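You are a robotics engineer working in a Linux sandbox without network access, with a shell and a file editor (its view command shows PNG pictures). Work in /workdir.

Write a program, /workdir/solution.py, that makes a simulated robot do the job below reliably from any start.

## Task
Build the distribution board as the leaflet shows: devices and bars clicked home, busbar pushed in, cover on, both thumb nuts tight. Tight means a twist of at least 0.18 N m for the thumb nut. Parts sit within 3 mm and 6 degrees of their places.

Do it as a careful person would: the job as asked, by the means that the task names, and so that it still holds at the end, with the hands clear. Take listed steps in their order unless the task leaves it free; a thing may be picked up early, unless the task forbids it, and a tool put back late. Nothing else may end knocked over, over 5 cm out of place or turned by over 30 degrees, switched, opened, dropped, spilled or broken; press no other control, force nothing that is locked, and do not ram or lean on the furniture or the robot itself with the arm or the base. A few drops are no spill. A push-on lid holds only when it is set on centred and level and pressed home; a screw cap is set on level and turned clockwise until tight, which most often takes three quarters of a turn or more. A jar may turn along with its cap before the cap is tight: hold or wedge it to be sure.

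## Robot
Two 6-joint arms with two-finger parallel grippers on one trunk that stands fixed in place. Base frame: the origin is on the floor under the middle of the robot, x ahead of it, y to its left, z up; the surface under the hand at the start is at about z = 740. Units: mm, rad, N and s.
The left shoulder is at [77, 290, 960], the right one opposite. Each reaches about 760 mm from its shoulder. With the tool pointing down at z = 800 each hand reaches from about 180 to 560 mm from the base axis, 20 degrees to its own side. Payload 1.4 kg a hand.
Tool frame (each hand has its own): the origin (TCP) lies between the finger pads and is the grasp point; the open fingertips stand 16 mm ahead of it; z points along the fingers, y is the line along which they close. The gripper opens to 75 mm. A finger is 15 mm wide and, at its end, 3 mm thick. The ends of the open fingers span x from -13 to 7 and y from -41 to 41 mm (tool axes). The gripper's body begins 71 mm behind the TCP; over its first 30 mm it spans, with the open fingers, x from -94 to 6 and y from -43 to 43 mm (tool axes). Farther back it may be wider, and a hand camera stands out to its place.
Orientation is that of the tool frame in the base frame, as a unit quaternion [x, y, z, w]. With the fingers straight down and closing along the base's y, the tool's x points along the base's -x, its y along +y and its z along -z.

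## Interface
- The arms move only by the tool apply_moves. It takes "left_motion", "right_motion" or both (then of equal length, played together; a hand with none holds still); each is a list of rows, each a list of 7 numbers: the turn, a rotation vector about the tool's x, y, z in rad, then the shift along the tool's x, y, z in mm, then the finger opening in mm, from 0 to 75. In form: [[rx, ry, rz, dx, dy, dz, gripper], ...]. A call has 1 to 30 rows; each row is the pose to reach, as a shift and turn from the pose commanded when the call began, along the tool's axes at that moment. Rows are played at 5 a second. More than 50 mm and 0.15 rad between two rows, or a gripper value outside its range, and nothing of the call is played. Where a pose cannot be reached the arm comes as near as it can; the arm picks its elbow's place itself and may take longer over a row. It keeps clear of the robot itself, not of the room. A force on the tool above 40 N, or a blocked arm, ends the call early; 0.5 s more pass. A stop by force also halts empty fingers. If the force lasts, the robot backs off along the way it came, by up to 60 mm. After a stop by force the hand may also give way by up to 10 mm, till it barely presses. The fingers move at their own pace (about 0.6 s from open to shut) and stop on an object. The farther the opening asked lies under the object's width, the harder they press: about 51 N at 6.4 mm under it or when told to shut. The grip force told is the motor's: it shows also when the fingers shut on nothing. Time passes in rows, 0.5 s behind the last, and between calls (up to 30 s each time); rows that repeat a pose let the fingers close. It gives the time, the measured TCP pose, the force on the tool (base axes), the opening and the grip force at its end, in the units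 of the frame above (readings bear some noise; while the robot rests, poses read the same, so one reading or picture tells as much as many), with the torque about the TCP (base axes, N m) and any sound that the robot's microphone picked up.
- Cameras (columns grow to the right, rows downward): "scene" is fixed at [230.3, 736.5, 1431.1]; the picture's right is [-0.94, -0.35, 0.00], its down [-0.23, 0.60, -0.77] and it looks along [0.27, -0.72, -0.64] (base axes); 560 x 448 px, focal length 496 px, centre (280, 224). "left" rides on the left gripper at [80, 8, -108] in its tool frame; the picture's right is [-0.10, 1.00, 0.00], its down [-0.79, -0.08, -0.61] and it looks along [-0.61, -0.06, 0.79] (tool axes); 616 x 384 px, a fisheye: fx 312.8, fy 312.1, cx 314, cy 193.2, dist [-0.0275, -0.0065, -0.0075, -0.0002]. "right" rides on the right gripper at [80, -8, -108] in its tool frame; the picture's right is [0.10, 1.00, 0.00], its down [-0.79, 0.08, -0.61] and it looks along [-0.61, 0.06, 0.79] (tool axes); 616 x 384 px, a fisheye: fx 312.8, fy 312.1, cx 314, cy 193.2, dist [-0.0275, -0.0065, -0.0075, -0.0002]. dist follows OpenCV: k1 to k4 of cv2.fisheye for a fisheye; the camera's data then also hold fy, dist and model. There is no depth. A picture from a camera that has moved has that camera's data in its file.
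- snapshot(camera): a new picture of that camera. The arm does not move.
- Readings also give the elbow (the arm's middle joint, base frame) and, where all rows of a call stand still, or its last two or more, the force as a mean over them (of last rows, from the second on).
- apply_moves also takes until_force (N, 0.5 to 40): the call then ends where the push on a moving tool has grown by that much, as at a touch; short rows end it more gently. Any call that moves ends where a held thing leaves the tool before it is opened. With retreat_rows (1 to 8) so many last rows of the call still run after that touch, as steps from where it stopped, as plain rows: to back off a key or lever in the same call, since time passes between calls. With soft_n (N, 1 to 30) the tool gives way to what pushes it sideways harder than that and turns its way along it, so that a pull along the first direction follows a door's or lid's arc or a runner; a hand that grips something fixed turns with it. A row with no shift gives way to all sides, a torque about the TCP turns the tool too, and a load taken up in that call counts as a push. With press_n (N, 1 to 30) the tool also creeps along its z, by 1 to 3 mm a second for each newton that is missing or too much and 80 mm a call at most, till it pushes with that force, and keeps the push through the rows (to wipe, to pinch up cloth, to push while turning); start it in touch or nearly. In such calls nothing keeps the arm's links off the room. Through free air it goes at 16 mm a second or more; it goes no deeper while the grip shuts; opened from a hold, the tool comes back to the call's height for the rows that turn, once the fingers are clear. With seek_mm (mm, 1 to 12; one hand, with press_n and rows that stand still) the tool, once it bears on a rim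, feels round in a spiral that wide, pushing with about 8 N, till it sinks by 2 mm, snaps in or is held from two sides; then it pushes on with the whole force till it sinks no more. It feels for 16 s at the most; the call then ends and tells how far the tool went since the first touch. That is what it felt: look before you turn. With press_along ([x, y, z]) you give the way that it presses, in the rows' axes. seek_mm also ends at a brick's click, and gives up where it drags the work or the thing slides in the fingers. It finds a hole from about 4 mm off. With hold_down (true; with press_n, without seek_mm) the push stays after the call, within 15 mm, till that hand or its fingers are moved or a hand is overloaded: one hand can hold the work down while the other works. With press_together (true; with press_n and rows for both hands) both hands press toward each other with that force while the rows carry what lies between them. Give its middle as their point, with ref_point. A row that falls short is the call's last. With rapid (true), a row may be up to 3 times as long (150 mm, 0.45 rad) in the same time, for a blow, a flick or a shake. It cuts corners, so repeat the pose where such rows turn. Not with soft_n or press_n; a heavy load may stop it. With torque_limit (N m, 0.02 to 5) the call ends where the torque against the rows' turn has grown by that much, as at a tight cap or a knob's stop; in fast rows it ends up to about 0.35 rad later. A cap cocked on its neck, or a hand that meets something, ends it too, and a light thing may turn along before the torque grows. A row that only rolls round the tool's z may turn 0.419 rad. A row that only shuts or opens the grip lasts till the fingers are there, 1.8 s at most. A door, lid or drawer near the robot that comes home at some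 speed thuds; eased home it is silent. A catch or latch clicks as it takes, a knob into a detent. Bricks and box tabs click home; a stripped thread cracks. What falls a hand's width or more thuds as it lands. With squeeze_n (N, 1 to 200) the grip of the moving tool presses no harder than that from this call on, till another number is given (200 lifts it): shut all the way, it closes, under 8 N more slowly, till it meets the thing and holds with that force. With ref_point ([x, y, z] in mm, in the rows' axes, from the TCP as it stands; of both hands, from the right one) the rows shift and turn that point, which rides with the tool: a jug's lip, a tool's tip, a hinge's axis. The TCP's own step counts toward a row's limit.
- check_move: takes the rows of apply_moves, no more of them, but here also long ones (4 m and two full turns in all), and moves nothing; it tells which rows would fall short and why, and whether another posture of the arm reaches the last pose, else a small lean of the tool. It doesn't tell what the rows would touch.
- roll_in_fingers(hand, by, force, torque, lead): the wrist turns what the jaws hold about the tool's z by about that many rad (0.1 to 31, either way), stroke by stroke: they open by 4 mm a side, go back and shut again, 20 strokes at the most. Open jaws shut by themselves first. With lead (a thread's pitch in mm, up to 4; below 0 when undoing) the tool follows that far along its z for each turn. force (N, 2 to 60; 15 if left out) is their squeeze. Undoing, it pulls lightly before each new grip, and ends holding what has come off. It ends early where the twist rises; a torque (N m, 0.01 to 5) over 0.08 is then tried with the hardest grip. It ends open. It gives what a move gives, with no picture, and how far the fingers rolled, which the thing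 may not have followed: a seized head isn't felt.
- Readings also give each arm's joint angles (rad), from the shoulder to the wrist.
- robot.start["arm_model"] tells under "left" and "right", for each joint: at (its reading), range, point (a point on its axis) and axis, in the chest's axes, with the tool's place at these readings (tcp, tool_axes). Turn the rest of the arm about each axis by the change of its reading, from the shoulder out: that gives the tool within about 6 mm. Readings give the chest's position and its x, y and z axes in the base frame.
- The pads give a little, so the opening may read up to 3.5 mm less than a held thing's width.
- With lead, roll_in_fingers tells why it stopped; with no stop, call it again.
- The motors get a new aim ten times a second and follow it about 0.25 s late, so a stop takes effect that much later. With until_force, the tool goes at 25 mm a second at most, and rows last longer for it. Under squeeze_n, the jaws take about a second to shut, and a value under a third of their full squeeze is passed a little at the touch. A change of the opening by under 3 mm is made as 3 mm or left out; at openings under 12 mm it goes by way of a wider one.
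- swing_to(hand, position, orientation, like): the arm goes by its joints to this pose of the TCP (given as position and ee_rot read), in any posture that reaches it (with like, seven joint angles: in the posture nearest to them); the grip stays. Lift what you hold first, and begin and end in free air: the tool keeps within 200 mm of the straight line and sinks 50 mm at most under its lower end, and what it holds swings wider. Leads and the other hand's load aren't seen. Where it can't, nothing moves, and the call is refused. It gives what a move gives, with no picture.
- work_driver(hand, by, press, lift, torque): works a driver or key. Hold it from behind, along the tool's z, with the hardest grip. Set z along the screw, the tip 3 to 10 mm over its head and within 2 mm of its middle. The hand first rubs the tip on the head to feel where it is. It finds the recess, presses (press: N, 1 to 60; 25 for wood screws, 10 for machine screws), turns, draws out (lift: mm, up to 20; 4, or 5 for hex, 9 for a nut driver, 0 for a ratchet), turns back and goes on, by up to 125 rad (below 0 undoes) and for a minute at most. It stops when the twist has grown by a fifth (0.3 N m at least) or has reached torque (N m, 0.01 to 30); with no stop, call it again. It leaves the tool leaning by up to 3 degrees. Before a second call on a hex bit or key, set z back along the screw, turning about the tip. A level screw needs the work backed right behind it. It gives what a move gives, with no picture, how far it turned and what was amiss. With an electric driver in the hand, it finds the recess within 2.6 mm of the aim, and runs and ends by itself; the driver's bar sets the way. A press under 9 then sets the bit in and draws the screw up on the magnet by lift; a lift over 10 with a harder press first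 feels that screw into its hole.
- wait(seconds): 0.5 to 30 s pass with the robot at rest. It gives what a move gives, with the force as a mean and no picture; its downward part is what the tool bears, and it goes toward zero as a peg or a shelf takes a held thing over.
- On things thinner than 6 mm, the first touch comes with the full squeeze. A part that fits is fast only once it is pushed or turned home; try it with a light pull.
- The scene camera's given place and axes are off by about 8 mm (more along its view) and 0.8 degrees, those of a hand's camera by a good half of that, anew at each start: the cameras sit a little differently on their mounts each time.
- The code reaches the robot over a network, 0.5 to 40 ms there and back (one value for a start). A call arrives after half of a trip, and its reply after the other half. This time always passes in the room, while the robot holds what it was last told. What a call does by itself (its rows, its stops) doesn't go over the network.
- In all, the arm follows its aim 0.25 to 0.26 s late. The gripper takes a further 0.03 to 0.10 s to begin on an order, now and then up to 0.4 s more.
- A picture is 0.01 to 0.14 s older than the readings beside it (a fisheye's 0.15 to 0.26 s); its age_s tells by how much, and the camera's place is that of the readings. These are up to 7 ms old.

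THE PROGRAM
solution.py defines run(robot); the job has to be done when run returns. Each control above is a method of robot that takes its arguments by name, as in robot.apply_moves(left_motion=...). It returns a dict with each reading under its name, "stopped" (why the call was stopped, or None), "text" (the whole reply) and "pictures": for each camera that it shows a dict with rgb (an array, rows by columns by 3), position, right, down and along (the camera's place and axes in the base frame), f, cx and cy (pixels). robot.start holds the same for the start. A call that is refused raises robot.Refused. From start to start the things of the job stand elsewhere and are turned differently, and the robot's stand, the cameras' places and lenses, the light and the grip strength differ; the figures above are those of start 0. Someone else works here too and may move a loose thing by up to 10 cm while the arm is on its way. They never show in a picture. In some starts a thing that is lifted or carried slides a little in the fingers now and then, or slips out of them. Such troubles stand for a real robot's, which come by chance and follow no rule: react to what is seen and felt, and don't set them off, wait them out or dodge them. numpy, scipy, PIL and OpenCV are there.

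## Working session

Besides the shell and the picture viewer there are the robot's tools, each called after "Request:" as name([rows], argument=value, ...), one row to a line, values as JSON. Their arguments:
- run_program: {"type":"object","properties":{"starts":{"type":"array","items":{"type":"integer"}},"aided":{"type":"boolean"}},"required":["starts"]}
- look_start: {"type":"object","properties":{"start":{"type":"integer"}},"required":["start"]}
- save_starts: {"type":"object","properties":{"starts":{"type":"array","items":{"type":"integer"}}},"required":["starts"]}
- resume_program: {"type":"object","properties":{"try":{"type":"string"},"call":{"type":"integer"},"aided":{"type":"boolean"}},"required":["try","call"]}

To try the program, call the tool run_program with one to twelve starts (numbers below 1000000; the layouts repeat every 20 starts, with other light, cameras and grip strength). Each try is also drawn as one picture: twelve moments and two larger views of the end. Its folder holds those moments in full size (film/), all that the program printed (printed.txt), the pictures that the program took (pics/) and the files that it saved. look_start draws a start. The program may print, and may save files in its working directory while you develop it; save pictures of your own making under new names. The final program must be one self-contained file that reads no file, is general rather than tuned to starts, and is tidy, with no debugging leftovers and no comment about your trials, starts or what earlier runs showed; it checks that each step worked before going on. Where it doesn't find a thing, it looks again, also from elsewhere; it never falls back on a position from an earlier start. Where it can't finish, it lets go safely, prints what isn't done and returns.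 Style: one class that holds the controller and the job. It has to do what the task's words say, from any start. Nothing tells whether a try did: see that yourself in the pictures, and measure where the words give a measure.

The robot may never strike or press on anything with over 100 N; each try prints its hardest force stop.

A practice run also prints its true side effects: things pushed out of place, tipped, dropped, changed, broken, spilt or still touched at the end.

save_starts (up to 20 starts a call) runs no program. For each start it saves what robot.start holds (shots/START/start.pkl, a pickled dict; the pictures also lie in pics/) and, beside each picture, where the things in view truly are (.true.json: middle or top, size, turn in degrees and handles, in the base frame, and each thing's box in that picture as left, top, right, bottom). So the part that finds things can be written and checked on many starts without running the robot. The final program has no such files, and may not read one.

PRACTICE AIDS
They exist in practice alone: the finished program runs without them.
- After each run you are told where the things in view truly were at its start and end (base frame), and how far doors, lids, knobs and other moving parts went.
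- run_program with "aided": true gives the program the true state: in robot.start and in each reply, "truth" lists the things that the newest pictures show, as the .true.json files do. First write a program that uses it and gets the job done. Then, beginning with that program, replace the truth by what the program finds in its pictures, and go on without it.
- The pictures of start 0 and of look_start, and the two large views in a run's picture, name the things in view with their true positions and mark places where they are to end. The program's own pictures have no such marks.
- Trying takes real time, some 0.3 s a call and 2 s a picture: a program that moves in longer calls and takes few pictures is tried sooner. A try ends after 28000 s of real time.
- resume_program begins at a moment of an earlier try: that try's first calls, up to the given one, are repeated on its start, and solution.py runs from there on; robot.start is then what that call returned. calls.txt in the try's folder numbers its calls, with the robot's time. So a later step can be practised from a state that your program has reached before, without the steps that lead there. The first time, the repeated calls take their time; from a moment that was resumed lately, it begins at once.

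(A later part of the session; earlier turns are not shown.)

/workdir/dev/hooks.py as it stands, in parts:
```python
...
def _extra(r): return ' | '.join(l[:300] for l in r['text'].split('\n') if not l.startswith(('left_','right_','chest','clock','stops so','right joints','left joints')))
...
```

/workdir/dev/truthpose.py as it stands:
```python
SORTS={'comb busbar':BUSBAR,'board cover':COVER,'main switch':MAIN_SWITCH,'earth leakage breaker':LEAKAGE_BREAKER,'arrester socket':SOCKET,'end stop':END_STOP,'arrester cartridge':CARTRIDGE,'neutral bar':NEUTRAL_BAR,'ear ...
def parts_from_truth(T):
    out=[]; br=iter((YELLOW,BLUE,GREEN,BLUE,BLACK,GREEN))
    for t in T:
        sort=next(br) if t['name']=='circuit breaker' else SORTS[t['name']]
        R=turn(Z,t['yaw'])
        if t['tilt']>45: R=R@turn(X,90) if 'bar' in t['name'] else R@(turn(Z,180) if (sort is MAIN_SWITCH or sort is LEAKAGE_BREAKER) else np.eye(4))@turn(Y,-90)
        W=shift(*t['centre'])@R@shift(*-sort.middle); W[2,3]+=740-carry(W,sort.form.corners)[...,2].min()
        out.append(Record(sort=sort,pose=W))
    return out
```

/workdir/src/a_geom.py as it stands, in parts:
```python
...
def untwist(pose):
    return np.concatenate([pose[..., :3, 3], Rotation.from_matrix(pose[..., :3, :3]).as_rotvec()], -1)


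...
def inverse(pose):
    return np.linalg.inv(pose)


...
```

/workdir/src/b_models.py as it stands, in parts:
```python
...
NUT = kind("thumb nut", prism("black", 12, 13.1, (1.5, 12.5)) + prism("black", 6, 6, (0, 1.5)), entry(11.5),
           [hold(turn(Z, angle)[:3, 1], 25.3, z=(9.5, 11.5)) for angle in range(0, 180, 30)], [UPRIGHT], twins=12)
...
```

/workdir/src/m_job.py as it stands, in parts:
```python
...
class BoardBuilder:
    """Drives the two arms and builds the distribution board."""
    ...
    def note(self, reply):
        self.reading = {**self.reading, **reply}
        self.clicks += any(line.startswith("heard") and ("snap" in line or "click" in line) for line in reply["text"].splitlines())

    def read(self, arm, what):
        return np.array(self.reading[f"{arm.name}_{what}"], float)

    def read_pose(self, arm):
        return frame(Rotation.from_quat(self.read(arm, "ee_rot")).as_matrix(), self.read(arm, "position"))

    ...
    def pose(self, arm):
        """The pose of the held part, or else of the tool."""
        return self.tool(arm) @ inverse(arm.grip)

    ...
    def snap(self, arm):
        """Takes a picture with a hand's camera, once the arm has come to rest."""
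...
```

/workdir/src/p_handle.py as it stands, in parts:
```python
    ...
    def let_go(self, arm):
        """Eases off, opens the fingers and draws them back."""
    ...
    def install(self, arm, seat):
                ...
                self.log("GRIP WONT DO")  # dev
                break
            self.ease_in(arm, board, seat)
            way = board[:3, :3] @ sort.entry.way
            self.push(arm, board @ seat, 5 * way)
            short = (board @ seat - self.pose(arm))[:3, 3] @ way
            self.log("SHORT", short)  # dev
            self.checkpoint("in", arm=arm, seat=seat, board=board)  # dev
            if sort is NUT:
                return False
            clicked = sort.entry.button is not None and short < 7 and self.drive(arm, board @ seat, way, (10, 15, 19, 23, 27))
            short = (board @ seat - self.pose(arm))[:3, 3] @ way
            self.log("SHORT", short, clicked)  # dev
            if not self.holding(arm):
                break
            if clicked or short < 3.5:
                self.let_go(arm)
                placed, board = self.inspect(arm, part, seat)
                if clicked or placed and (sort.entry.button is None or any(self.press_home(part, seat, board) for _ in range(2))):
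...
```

```bash
cd /workdir && python - <<'E'
s=open('/workdir/src/p_handle.py').read()
s=s.replace('''            if sort is NUT:
                return False
''','''            if sort is NUT:
                return self.screw_on(arm, board, seat)
''')
open('/workdir/src/p_handle.py','w').write(s)
E
cat >> dev/e6.py <<'E'
def _screw(b,arm,board,seat):
    for k in range(4):
        r=b.robot.roll_in_fingers(hand=arm.name,by=6.0,force=15,torque=0.25,lead=1.5); b.note(r)
        b.log('ROLL',untwist(inverse(board@seat)@b.pose(arm))*[1,1,1,57,57,57],b.read(arm,'ft_torque'),_extra(r))
        if r['stopped']: break
    arm.aim=b.read_pose(arm); arm.opening=40; p=arm.held; b.let_go(arm); b.snap(arm); p.seat=seat; b.mounted.append(p)
BoardBuilder.screw_on=_screw
E
(python dev/plantest.py 13 0 > tmp/p1.txt 2>&1 &  python dev/plantest.py 11 10 > tmp/p2.txt 2>&1; wait); cat tmp/p1.txt tmp/p2.txt
```

```text
13 neutr: r18[50>40] l3[25>25]|earth: l27[15>15] l18[50>40] l3[35>35]|main : r3[35>55]|earth: l9[15>15] r3[45>45]|yello: l7[30>30] l1[15>15]|blue : l1[20>20]|green: r1[25>25]|blue : l8[50>50] r1[25>25]|black: l2[30>30]|green: r5[65>65]|arres: r4[25>65]|end s: r15[25>25] r6[35>55]|arres: r5[30>60]|busba: l16[30>30] l3[45>45]|cover: r2[30>30]|thumb: l3[5>5] 17s
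0 EARLY busbar inf l13[45>45]skew12|neutr: r25[5>5] l18[50>40] l3[35>35]|earth: {green  l8[40>40]} l26[25>25] l25[5>5] l19[50>40] r3[35>35]|main : l10[5>5] r4[50>40]|earth: l9[5>5] r2[50>40]|yello: l8[40>40] r1[20>20]|blue : l6[35>35]|green: r1[30>30]|blue : l8[0>0] r1[20>20]|black: r1[20>20]|green: r1[0>0]|arres: r4[25>65]|end s: r14[5>5] r6[35>55]|arres: r7[25>65]|busba: l3[45>45]|cover: r8[40>40] l1[25>25]|thumb: r8[25>25] 16s
11 EARLY busbar inf r12[45>45]|neutr: r28[20>20] r19[50>40] r3[40>40]|earth: l25[5>5] l21[50>40] r5[45>45]|main : l8[40>50] l1[30>30]|earth: l9[40>40] r2[50>40]|yello: l14[35>35] l8[60>60] r1[15>15]|blue : l8[60>60] r1[10>10]|green: r2[45>45]|blue : r2[35>35]|black: r3[55>55]|green: l8[50>50] r1[10>10]|arres: l10[30>30] r3[45>45]|end s: r6[45>45]|arres: r4[45>45]|busba: l3[45>45]|cover: r8[40>40] r1[10>10]|thumb: l7[20>20] 18s
10 EARLY busbar inf r11[40>40]|neutr: r20[50>40] r3[35>35]|earth: r25[0>0] l17[50>40] r2[15>15]|main : l7[40>50] l1[15>15]|earth: l7[25>25] l1[20>20]|yello: l8[25>25] l2[25>25]|blue : l8[25>25] l2[30>30]|green: l2[30>30]|blue : l8[0>0] r1[20>20]|black: l7[35>35]|green: l8[50>50] r1[10>10]|arres: r5[25>65]|end s: r14[5>5] r6[35>55]|arres: r4[45>45]|busba: l3[40>40]|cover: r1[5>5]|thumb: l2[0>0] 15s
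```

```bash
cd /workdir && wc -l src/*.py dev/*.py
```

```text
   181 src/a_geom.py
   129 src/b_models.py
   245 src/c_vision.py
   206 src/d_arm.py
   288 src/m_job.py
   130 src/o_plan.py
   236 src/p_handle.py
    53 src/r_job.py
    33 dev/base0.py
    89 dev/base1.py
    21 dev/boards.py
    15 dev/build.py
    32 dev/cam.py
    26 dev/e1.py
    25 dev/e2.py
    33 dev/e3.py
    61 dev/e4.py
    18 dev/e5.py
    36 dev/e6.py
    12 dev/fb2.py
    40 dev/fb3.py
    22 dev/fb4.py
    54 dev/fingfit.py
    57 dev/fingfit2.py
    23 dev/fitboard.py
    38 dev/hooks.py
    54 dev/kfit.py
     6 dev/kfit2.py
    41 dev/kfit3.py
    27 dev/kin.py
    13 dev/leaf.py
    27 dev/lensfit.py
   100 dev/lib.py
    11 dev/mont.py
    48 dev/parts0.py
    36 dev/parts1.py
    41 dev/plantest.py
     4 dev/t1.py
    12 dev/t2.py
    10 dev/truthpose.py
    18 dev/why.py
  2551 total
```

```bash
cd /workdir && cat src/a_geom.py src/b_models.py
```

```text
import functools
import itertools
from types import SimpleNamespace as Record

import cv2
import numpy as np
from scipy import ndimage
from scipy.spatial.transform import Rotation

# ---------------------------------------------------------------- poses (4 x 4, mm)

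X, Y, Z = np.eye(3)


def turn(axis, degrees):
    """Pose that turns about an axis through the origin."""
    return twist(np.r_[0, 0, 0, np.radians(degrees) * np.asarray(axis, float)])


def shift(x=0.0, y=0.0, z=0.0):
    pose = np.eye(4)
    pose[:3, 3] = x, y, z
    return pose


def twist(step):
    """Pose from a shift followed by a rotation vector."""
    pose = shift(*step[:3])
    pose[:3, :3] = cv2.Rodrigues(np.array(step[3:], float))[0]
    return pose


def untwist(pose):
    return np.concatenate([pose[..., :3, 3], Rotation.from_matrix(pose[..., :3, :3]).as_rotvec()], -1)


def frame(axes, origin):
    pose = shift(*origin)
    pose[:3, :3] = Rotation.from_matrix(axes).as_matrix()
    return pose


def inverse(pose):
    return np.linalg.inv(pose)


def carry(pose, points):
    return np.asarray(points, float) @ pose[:3, :3].T + pose[:3, 3]


def apart(one, other):
    """Distance in mm and angle in degrees between two poses."""
    cosine = (np.trace(one[:3, :3].T @ other[:3, :3]) - 1) / 2
    return np.linalg.norm(one[:3, 3] - other[:3, 3]), np.degrees(np.arccos(np.clip(cosine, -1, 1)))


def dot(one, other):
    return (one * other).sum(-1)


def unit(vectors):
    return vectors / (np.linalg.norm(vectors, axis=-1, keepdims=True) + 1e-12)


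# ---------------------------------------------------------------- fisheye lens


def lens_of(picture):
    return Record(focal=np.array([picture["f"], picture["fy"]]), centre=np.array([picture["cx"], picture["cy"]]),
                  dist=np.array(picture["dist"]), size=picture["rgb"].shape[1::-1])


def bend(lens, angle):
    square = angle * angle
    k = lens.dist
    return 1 + square * (k[0] + square * (k[1] + square * (k[2] + square * k[3])))


def project(lens, points):
    """Pixels of points that are given in the camera's frame."""
    radius = np.hypot(points[..., 0], points[..., 1]) + 1e-9
    angle = np.minimum(np.arctan2(radius, points[..., 2]), 1.35)
    return points[..., :2] * (angle * bend(lens, angle) / radius)[..., None] * lens.focal + lens.centre - 0.5


def rays(lens, pixels):
    """Directions in the camera's frame of pixels."""
    flat = (np.asarray(pixels, float) + 0.5 - lens.centre) / lens.focal
    radius = np.linalg.norm(flat, axis=-1) + 1e-9
    angle = radius
    for _ in range(6):
        angle = np.minimum(radius / bend(lens, angle), 1.35)
    return np.concatenate([flat * (np.sin(angle) / radius)[..., None], np.cos(angle)[..., None]], -1)


# ---------------------------------------------------------------- shapes made of painted boxes


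def box(paint, x, y, z, pose=None):
    """A box from its ranges; a single number stands for a range around zero."""
    ranges = np.array([r if np.iterable(r) else (-r, r) for r in (x, y, z)], float)
    middle = (np.eye(4) if pose is None else pose) @ shift(*ranges.mean(1))
    return [(paint, middle, np.abs(ranges[:, 1] - ranges[:, 0]) / 2)]


def prism(paint, sides, radius, z, pose=None):
    """A regular prism along z with the given corner radius, as crossed boxes."""
    pose = np.eye(4) if pose is None else pose
    half = np.pi / sides
    return [piece for k in range(sides // 2) for piece in
            box(paint, radius * np.cos(half), radius * np.sin(half), z, pose @ turn(Z, 360 * k / sides))]


def shape(pieces, spacing=2.0):
    """Collects boxes and samples the creases and paint borders of their union."""
    form = Record(paint=np.array([PAINTS.index(p[0]) for p in pieces]), half=np.array([p[2] for p in pieces]),
                  centre=np.array([p[1][:3, 3] for p in pieces]), axes=np.array([p[1][:3, :3] for p in pieces]))
    samples = []
    for index, (_, pose, half) in enumerate(pieces):
        for along, one, other in itertools.product(range(3), (-1, 1), (-1, 1)):
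            if half[along] < 0.6:
                continue
            count = max(1, int(2 * half[along] / spacing))
            a, b = (along + 1) % 3, (along + 2) % 3
            corner = pose[:3, 3] + one * half[a] * pose[:3, a] + other * half[b] * pose[:3, b]
            for step in ((np.arange(count) + 0.5) / count * 2 - 1) * half[along]:
                samples.append([corner + step * pose[:3, along], pose[:3, along], one * pose[:3, a],
                                other * pose[:3, b], [index, a * 2 + (one > 0), b * 2 + (other > 0)]])
    samples = np.array(samples)
    point, _, a, b = samples[:, :4].transpose(1, 0, 2)
    inner, side_a, side_b, outer = (paint_at(form, point + 0.02 * (i * a + j * b))
                                    for i, j in ((-1, -1), (1, -1), (-1, 1), (1, 1)))
    flat = (outer < 0) & (((side_a == inner) & (side_b < 0)) | ((side_b == inner) & (side_a < 0)))
    buried = (side_a >= 0) & (side_b >= 0) & (outer >= 0)
    samples = samples[~flat & ~buried]
    _, first = np.unique(np.round(samples[:, 0] / 0.7), axis=0, return_index=True)
    form.points, form.tangents, form.source = samples[first, 0], samples[first, 1], samples[first, 4].astype(int)
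    corners = np.array(list(itertools.product((-1, 1), repeat=3)))
    form.corners = (np.einsum("bij,bkj->bki", form.axes, corners * form.half[:, None]) + form.centre[:, None])
    form.low, form.high = form.corners.min((0, 1)), form.corners.max((0, 1))
    form.solid = form.half.min(1) > 0.3
    return form


def joined(items):
    """One shape from several (shape, pose) pairs."""
    firsts = np.cumsum([0] + [len(form.half) for form, _ in items])
    parts = [dict(paint=form.paint, half=form.half, solid=form.solid, centre=carry(pose, form.centre),
                  axes=pose[:3, :3] @ form.axes, points=carry(pose, form.points), tangents=form.tangents @ pose[:3, :3].T,
                  source=form.source + (first, 0, 0)) for (form, pose), first in zip(items, firsts)]
    whole = Record(**{key: np.concatenate([part[key] for part in parts]) for key in parts[0]})
    whole.low, whole.high = whole.points.min(0), whole.points.max(0)
    return whole


def gaps(form, points):
    """Signed distances of points (rows) to each box (columns)."""
    local = np.abs(points @ form.axes.T - (form.centre[:, None] @ form.axes).T) - form.half.T[:, None]
    return np.sqrt((np.maximum(local, 0) ** 2).sum(0)) + np.minimum(local.max(0), 0)


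def paint_at(form, points):
    inside = gaps(form, points) < 0
    last = inside.shape[1] - 1 - inside[:, ::-1].argmax(1)
    return np.where(inside.any(1), form.paint[last], -1)


def cast(form, pose, directions):
    """Range, paint and normal where rays from the origin first meet a shape at a pose."""
    axes = (pose[:3, :3] @ form.axes).astype(np.float32)
    start = -np.einsum("bi,bij->jb", carry(pose, form.centre), axes).astype(np.float32)[:, None]
    slope = directions.astype(np.float32) @ axes.transpose(2, 1, 0)
    slope[np.abs(slope) < 1e-7] = 1e-7
    middle, reach = -start / slope, form.half.T.astype(np.float32)[:, None] / np.abs(slope)
    entry = middle - reach
    near = entry.max(0)
    near[(near > (middle + reach).min(0)) | (near < 0)] = np.inf
    rows, hit = np.arange(len(directions)), near.argmin(1)
    face = entry[:, rows, hit].argmax(0)
    normal = -np.sign(slope[face, rows, hit])[:, None] * axes[hit, :, face]
    return near[rows, hit], form.paint[hit], normal
# ---------------------------------------------------------------- the board and its parts
# Board frame: x along the rail to the right, y away from the robot, z up from the plate. Parts have the same axes.

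COLOURS = {
    "table": (185, 135, 90), "plate": (170, 173, 172), "steel": (190, 190, 190), "slate": (75, 75, 76),
    "grey": (135, 135, 136), "black": (48, 47, 46), "white": (225, 220, 208), "red": (190, 42, 38),
    "blue": (48, 85, 175), "green": (45, 135, 60), "yellow": (215, 175, 40), "orange": (235, 120, 35),
    "brown": (120, 68, 42), "brass": (195, 150, 60), "copper": (190, 105, 55),
}
PAINTS = list(COLOURS)
TABLE_TOP = 740.0
PLATE = 8.0


def rim(paint, x, y, z, wall):
    """Four walls around an opening, from their outer ranges."""
    return (box(paint, x, (y[0], y[0] + wall), z) + box(paint, x, (y[1] - wall, y[1]), z)
            + box(paint, (x[0], x[0] + wall), y, z) + box(paint, (x[1] - wall, x[1]), y, z))


def board_pieces():
    pieces = box("plate", 150, 85, (-PLATE, 0)) + box("steel", (-104.5, 118), 17.3, (0, 7))
    pieces += box("slate", (-114, -104.5), 25.5, (0, 35))
    for x in range(-90, 100, 25):
        pieces += box("slate", (x - 7, x + 7), 3, (6.9, 7.1))
    for x in (-29, 55):
        pieces += box("slate", (x - 6, x + 6), (-78, -40), (0, 20))
    for side in (-1, 1):
        pieces += rim("black", sorted((24 * side, 86.5 * side)), (53.8, 74.2), (0, 3.5), 2.8)
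        pieces += prism("steel", 6, 7.5, (0, 49), shift(133 * side) @ turn(Z, 30))
        pieces += box("steel", 2.4, 2.4, (49, 63), shift(133 * side))
    return pieces


BOARD = shape(board_pieces())
TABLE = shape(box("table", (100, 1000), 900, (TABLE_TOP - 50, TABLE_TOP)), spacing=500)
TRUNK = shape(box("grey", (-200, 172), 440, (0, 862)) + box("grey", (-4, 124), (236, 364), (0, 1030))
              + box("grey", (-4, 124), (-364, -236), (0, 1030)), spacing=500)


def rail_body(paint, half_width, half_length=38, height=46):
    """A housing with the notch that takes the rail."""
    return (box(paint, half_width, half_length, (5, height)) + box(paint, half_width, (-half_length, -18), (0, 5))
            + box(paint, half_width, (18, half_length), (0, 5)))


def device_pieces(half_width, nose, lever):
    half_lever = half_width - 3.4
    return (rail_body("white", half_width) + CLIP + box(nose, half_width - 0.3, 22.3, (46, 68))
            + box("black", half_lever - 0.6, (-15, 1), (67.9, 68.2)) + box(lever, half_lever, (-15.6, -9.3), (68, 75))
            + box("white", half_width - 1.2, (10.5, 19.8), (67.9, 68.2)))


def hold(axis, width, x=(0,), y=(0,), z=(0,)):
    """A way to take a part: the line along which the fingers close, the width there, and places for the pads."""
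    return axis, width, list(itertools.product(x, y, z))


def entry(depth, button=None, way=-Z, aside=(0, 0, 0)):
    """How a part goes into its seat: the way, how far before the seat it engages, and the side that is free.
    A part that has to click has a spot that a fingertip may press."""
    return Record(depth=depth, button=button, way=way, aside=np.array(aside, float))


def kind(name, pieces, fitting, holds, stances, twins=1):
    """A sort of part. Stances are the ways it can rest on the table, and twins is its symmetry about z."""
    form = shape(pieces)
    return Record(name=name, grips=None, pieces=pieces, form=form, entry=fitting, holds=holds, middle=(form.low + form.high) / 2,
                  stances=[shift(z=-carry(stance, form.corners)[..., 2].min()) @ stance for stance in stances],
                  twins=[turn(Z, 360 * k / twins) for k in range(twins)])


def housing_holds(half_width):
    return [hold(X, 2 * half_width, y=(-24, 0, 24), z=(34,)), hold(Z, 46, np.array([-4, 0, 4]) * (half_width // 8), (-33, 33), (23,))]


def device(name, half_width, nose, lever, extra=()):
    holds = [hold(Y, 44.6, x=np.arange(-6.0, 6.1, 3) * (half_width // 8), z=(59.5,)), hold(X, 2 * half_width, z=(56,))]
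    return kind(name, device_pieces(half_width, nose, lever) + list(extra), entry(5, (-3 * (half_width > 9), 10, 68), aside=X),
                holds + housing_holds(half_width), ON_RAIL)


def breaker(colour):
    return device(colour + " breaker", 8.8, colour, "grey" if colour == "black" else "black")


def terminal_bar(name, colour):
    return kind(name, box(colour, 28, 7, (0, 15.5)) + box("brass", 25, 3.4, (15.5, 21.5)), entry(3.5, (0, 0, 22.5)),
                [hold(X, 56, y=(-5, -2.5, 0, 2.5, 5), z=(8, 12, 16)), hold(Z, 21.5, (-12, 0, 12), (-5, -3, 3, 5), (10.7,)),
                 hold(Y, 14, z=(11, 15))], [UPRIGHT, turn(X, 90)], twins=2)


UPRIGHT = np.eye(4)
ON_RAIL = [UPRIGHT, turn(Y, -90), turn(Y, 90)]
CLIP = box("yellow", 5, (-39.6, -38), (0, 3))

MAIN_SWITCH = device("main switch", 17.7, "red", "red")
LEAKAGE_BREAKER = device("earth leakage breaker", 17.7, "white", "blue", box("orange", (5, 14), (3, 9), (68, 70.3)))
YELLOW, BLUE, GREEN, BLACK = (breaker(colour) for colour in ("yellow", "blue", "green", "black"))
NEUTRAL_BAR, EARTH_BAR = terminal_bar("neutral bar", "blue"), terminal_bar("earth bar", "green")
SOCKET = kind("arrester socket", rail_body("white", 8.8) + CLIP
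              + [piece for side in (-1, 1) for piece in box("grey", 8.8, sorted((17.8 * side, 22 * side)), (46, 62))
                 + box("grey", sorted((7 * side, 8.8 * side)), 17.8, (46, 54.5))],
              entry(5, (0, 0, 46), aside=X), [hold(Y, 44, x=(-6, -3, 0, 3, 6), z=(57, 59))] + housing_holds(8.8), ON_RAIL)
END_STOP = kind("end stop", rail_body("brown", 4.9, 26, 34), entry(5, (0.5, 0, 34), aside=X),
                [hold(Y, 52, x=(-8, -5, -2, 0, 2, 5, 8), z=(17, 25)), hold(Z, 29, (5, 7), z=(19.5,)), hold(X, 9.8, z=(22,))],
                ON_RAIL[:2], twins=2)
CARTRIDGE = kind("arrester cartridge", box("orange", 6.3, 17, (0, 32)) + box("green", 3.5, 7, (31.9, 32.2)), entry(16, (0, 0, 32)),
                 [hold(Y, 34, x=(-6, -3, 0, 3, 6), z=(16, 26, 29)), hold(Z, 32, x=(-5, -3, 3, 5), z=(16,)), hold(X, 12.6, z=(20, 24))],
                 ON_RAIL[:2], twins=2)
BUSBAR = kind("busbar", box("grey", 63, 5, (0, 14)) + box("grey", 8, (-24, -5), (0, 14))
              + [piece for x in range(-54, 55, 18) for piece in box("copper", (x - 3, x + 3), (5, 16), (6, 8))],
              entry(11, (0, -24, 8), way=Y, aside=Z), [hold(X, 16, y=(-16, -19), z=(9, 11, 13)), hold(Y, 29, y=(-9.5,), z=(17,))], [UPRIGHT])
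COVER = kind("cover", [piece for side in (-1, 1) for piece in box("white", 147, sorted((23.5 * side, 58 * side)), (0, 2.5))
                       + box("white", sorted((105 * side, 147 * side)), 23.5, (0, 2.5))
                       + box("slate", 23, sorted((42.5 * side, 53.5 * side)), (2.5, 22.5))
                       + box("yellow", sorted((28 * side, 143 * side)), (-55, -45), (2.4, 2.6))],
             entry(31), [hold(Y, 11, y=(-48, 48), z=(14,)), hold(X, 46, y=(-48, 48), z=(14,))], [UPRIGHT])
NUT = kind("thumb nut", prism("black", 12, 13.1, (1.5, 12.5)) + prism("black", 6, 6, (0, 1.5)), entry(11.5),
           [hold(turn(Z, angle)[:3, 1], 25.3, z=(9.5, 11.5)) for angle in range(0, 180, 30)], [UPRIGHT], twins=12)

# The leaflet's steps: each part with its seat on the board.
RAIL_LEVEL = 2.0
LEAFLET = [(NEUTRAL_BAR, shift(-55.2, 64)), (EARTH_BAR, shift(55.2, 64)),
           (MAIN_SWITCH, shift(-86.5, 0, RAIL_LEVEL)), (LEAKAGE_BREAKER, shift(-50.5, 0, RAIL_LEVEL)),
           *((sort, shift(-23.5 + 18 * k, 0, RAIL_LEVEL)) for k, sort in enumerate((YELLOW, BLUE, GREEN, BLUE, BLACK, GREEN))),
           (SOCKET, shift(84.5, 0, RAIL_LEVEL)), (END_STOP, shift(98.5, 0, RAIL_LEVEL)),
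           (CARTRIDGE, shift(84.5, 0, RAIL_LEVEL + 46)), (BUSBAR, shift(12.5, -43, 20)), (COVER, shift(z=49)),
           (NUT, shift(-133, 0, 51.5)), (NUT, shift(133, 0, 51.5))]
```

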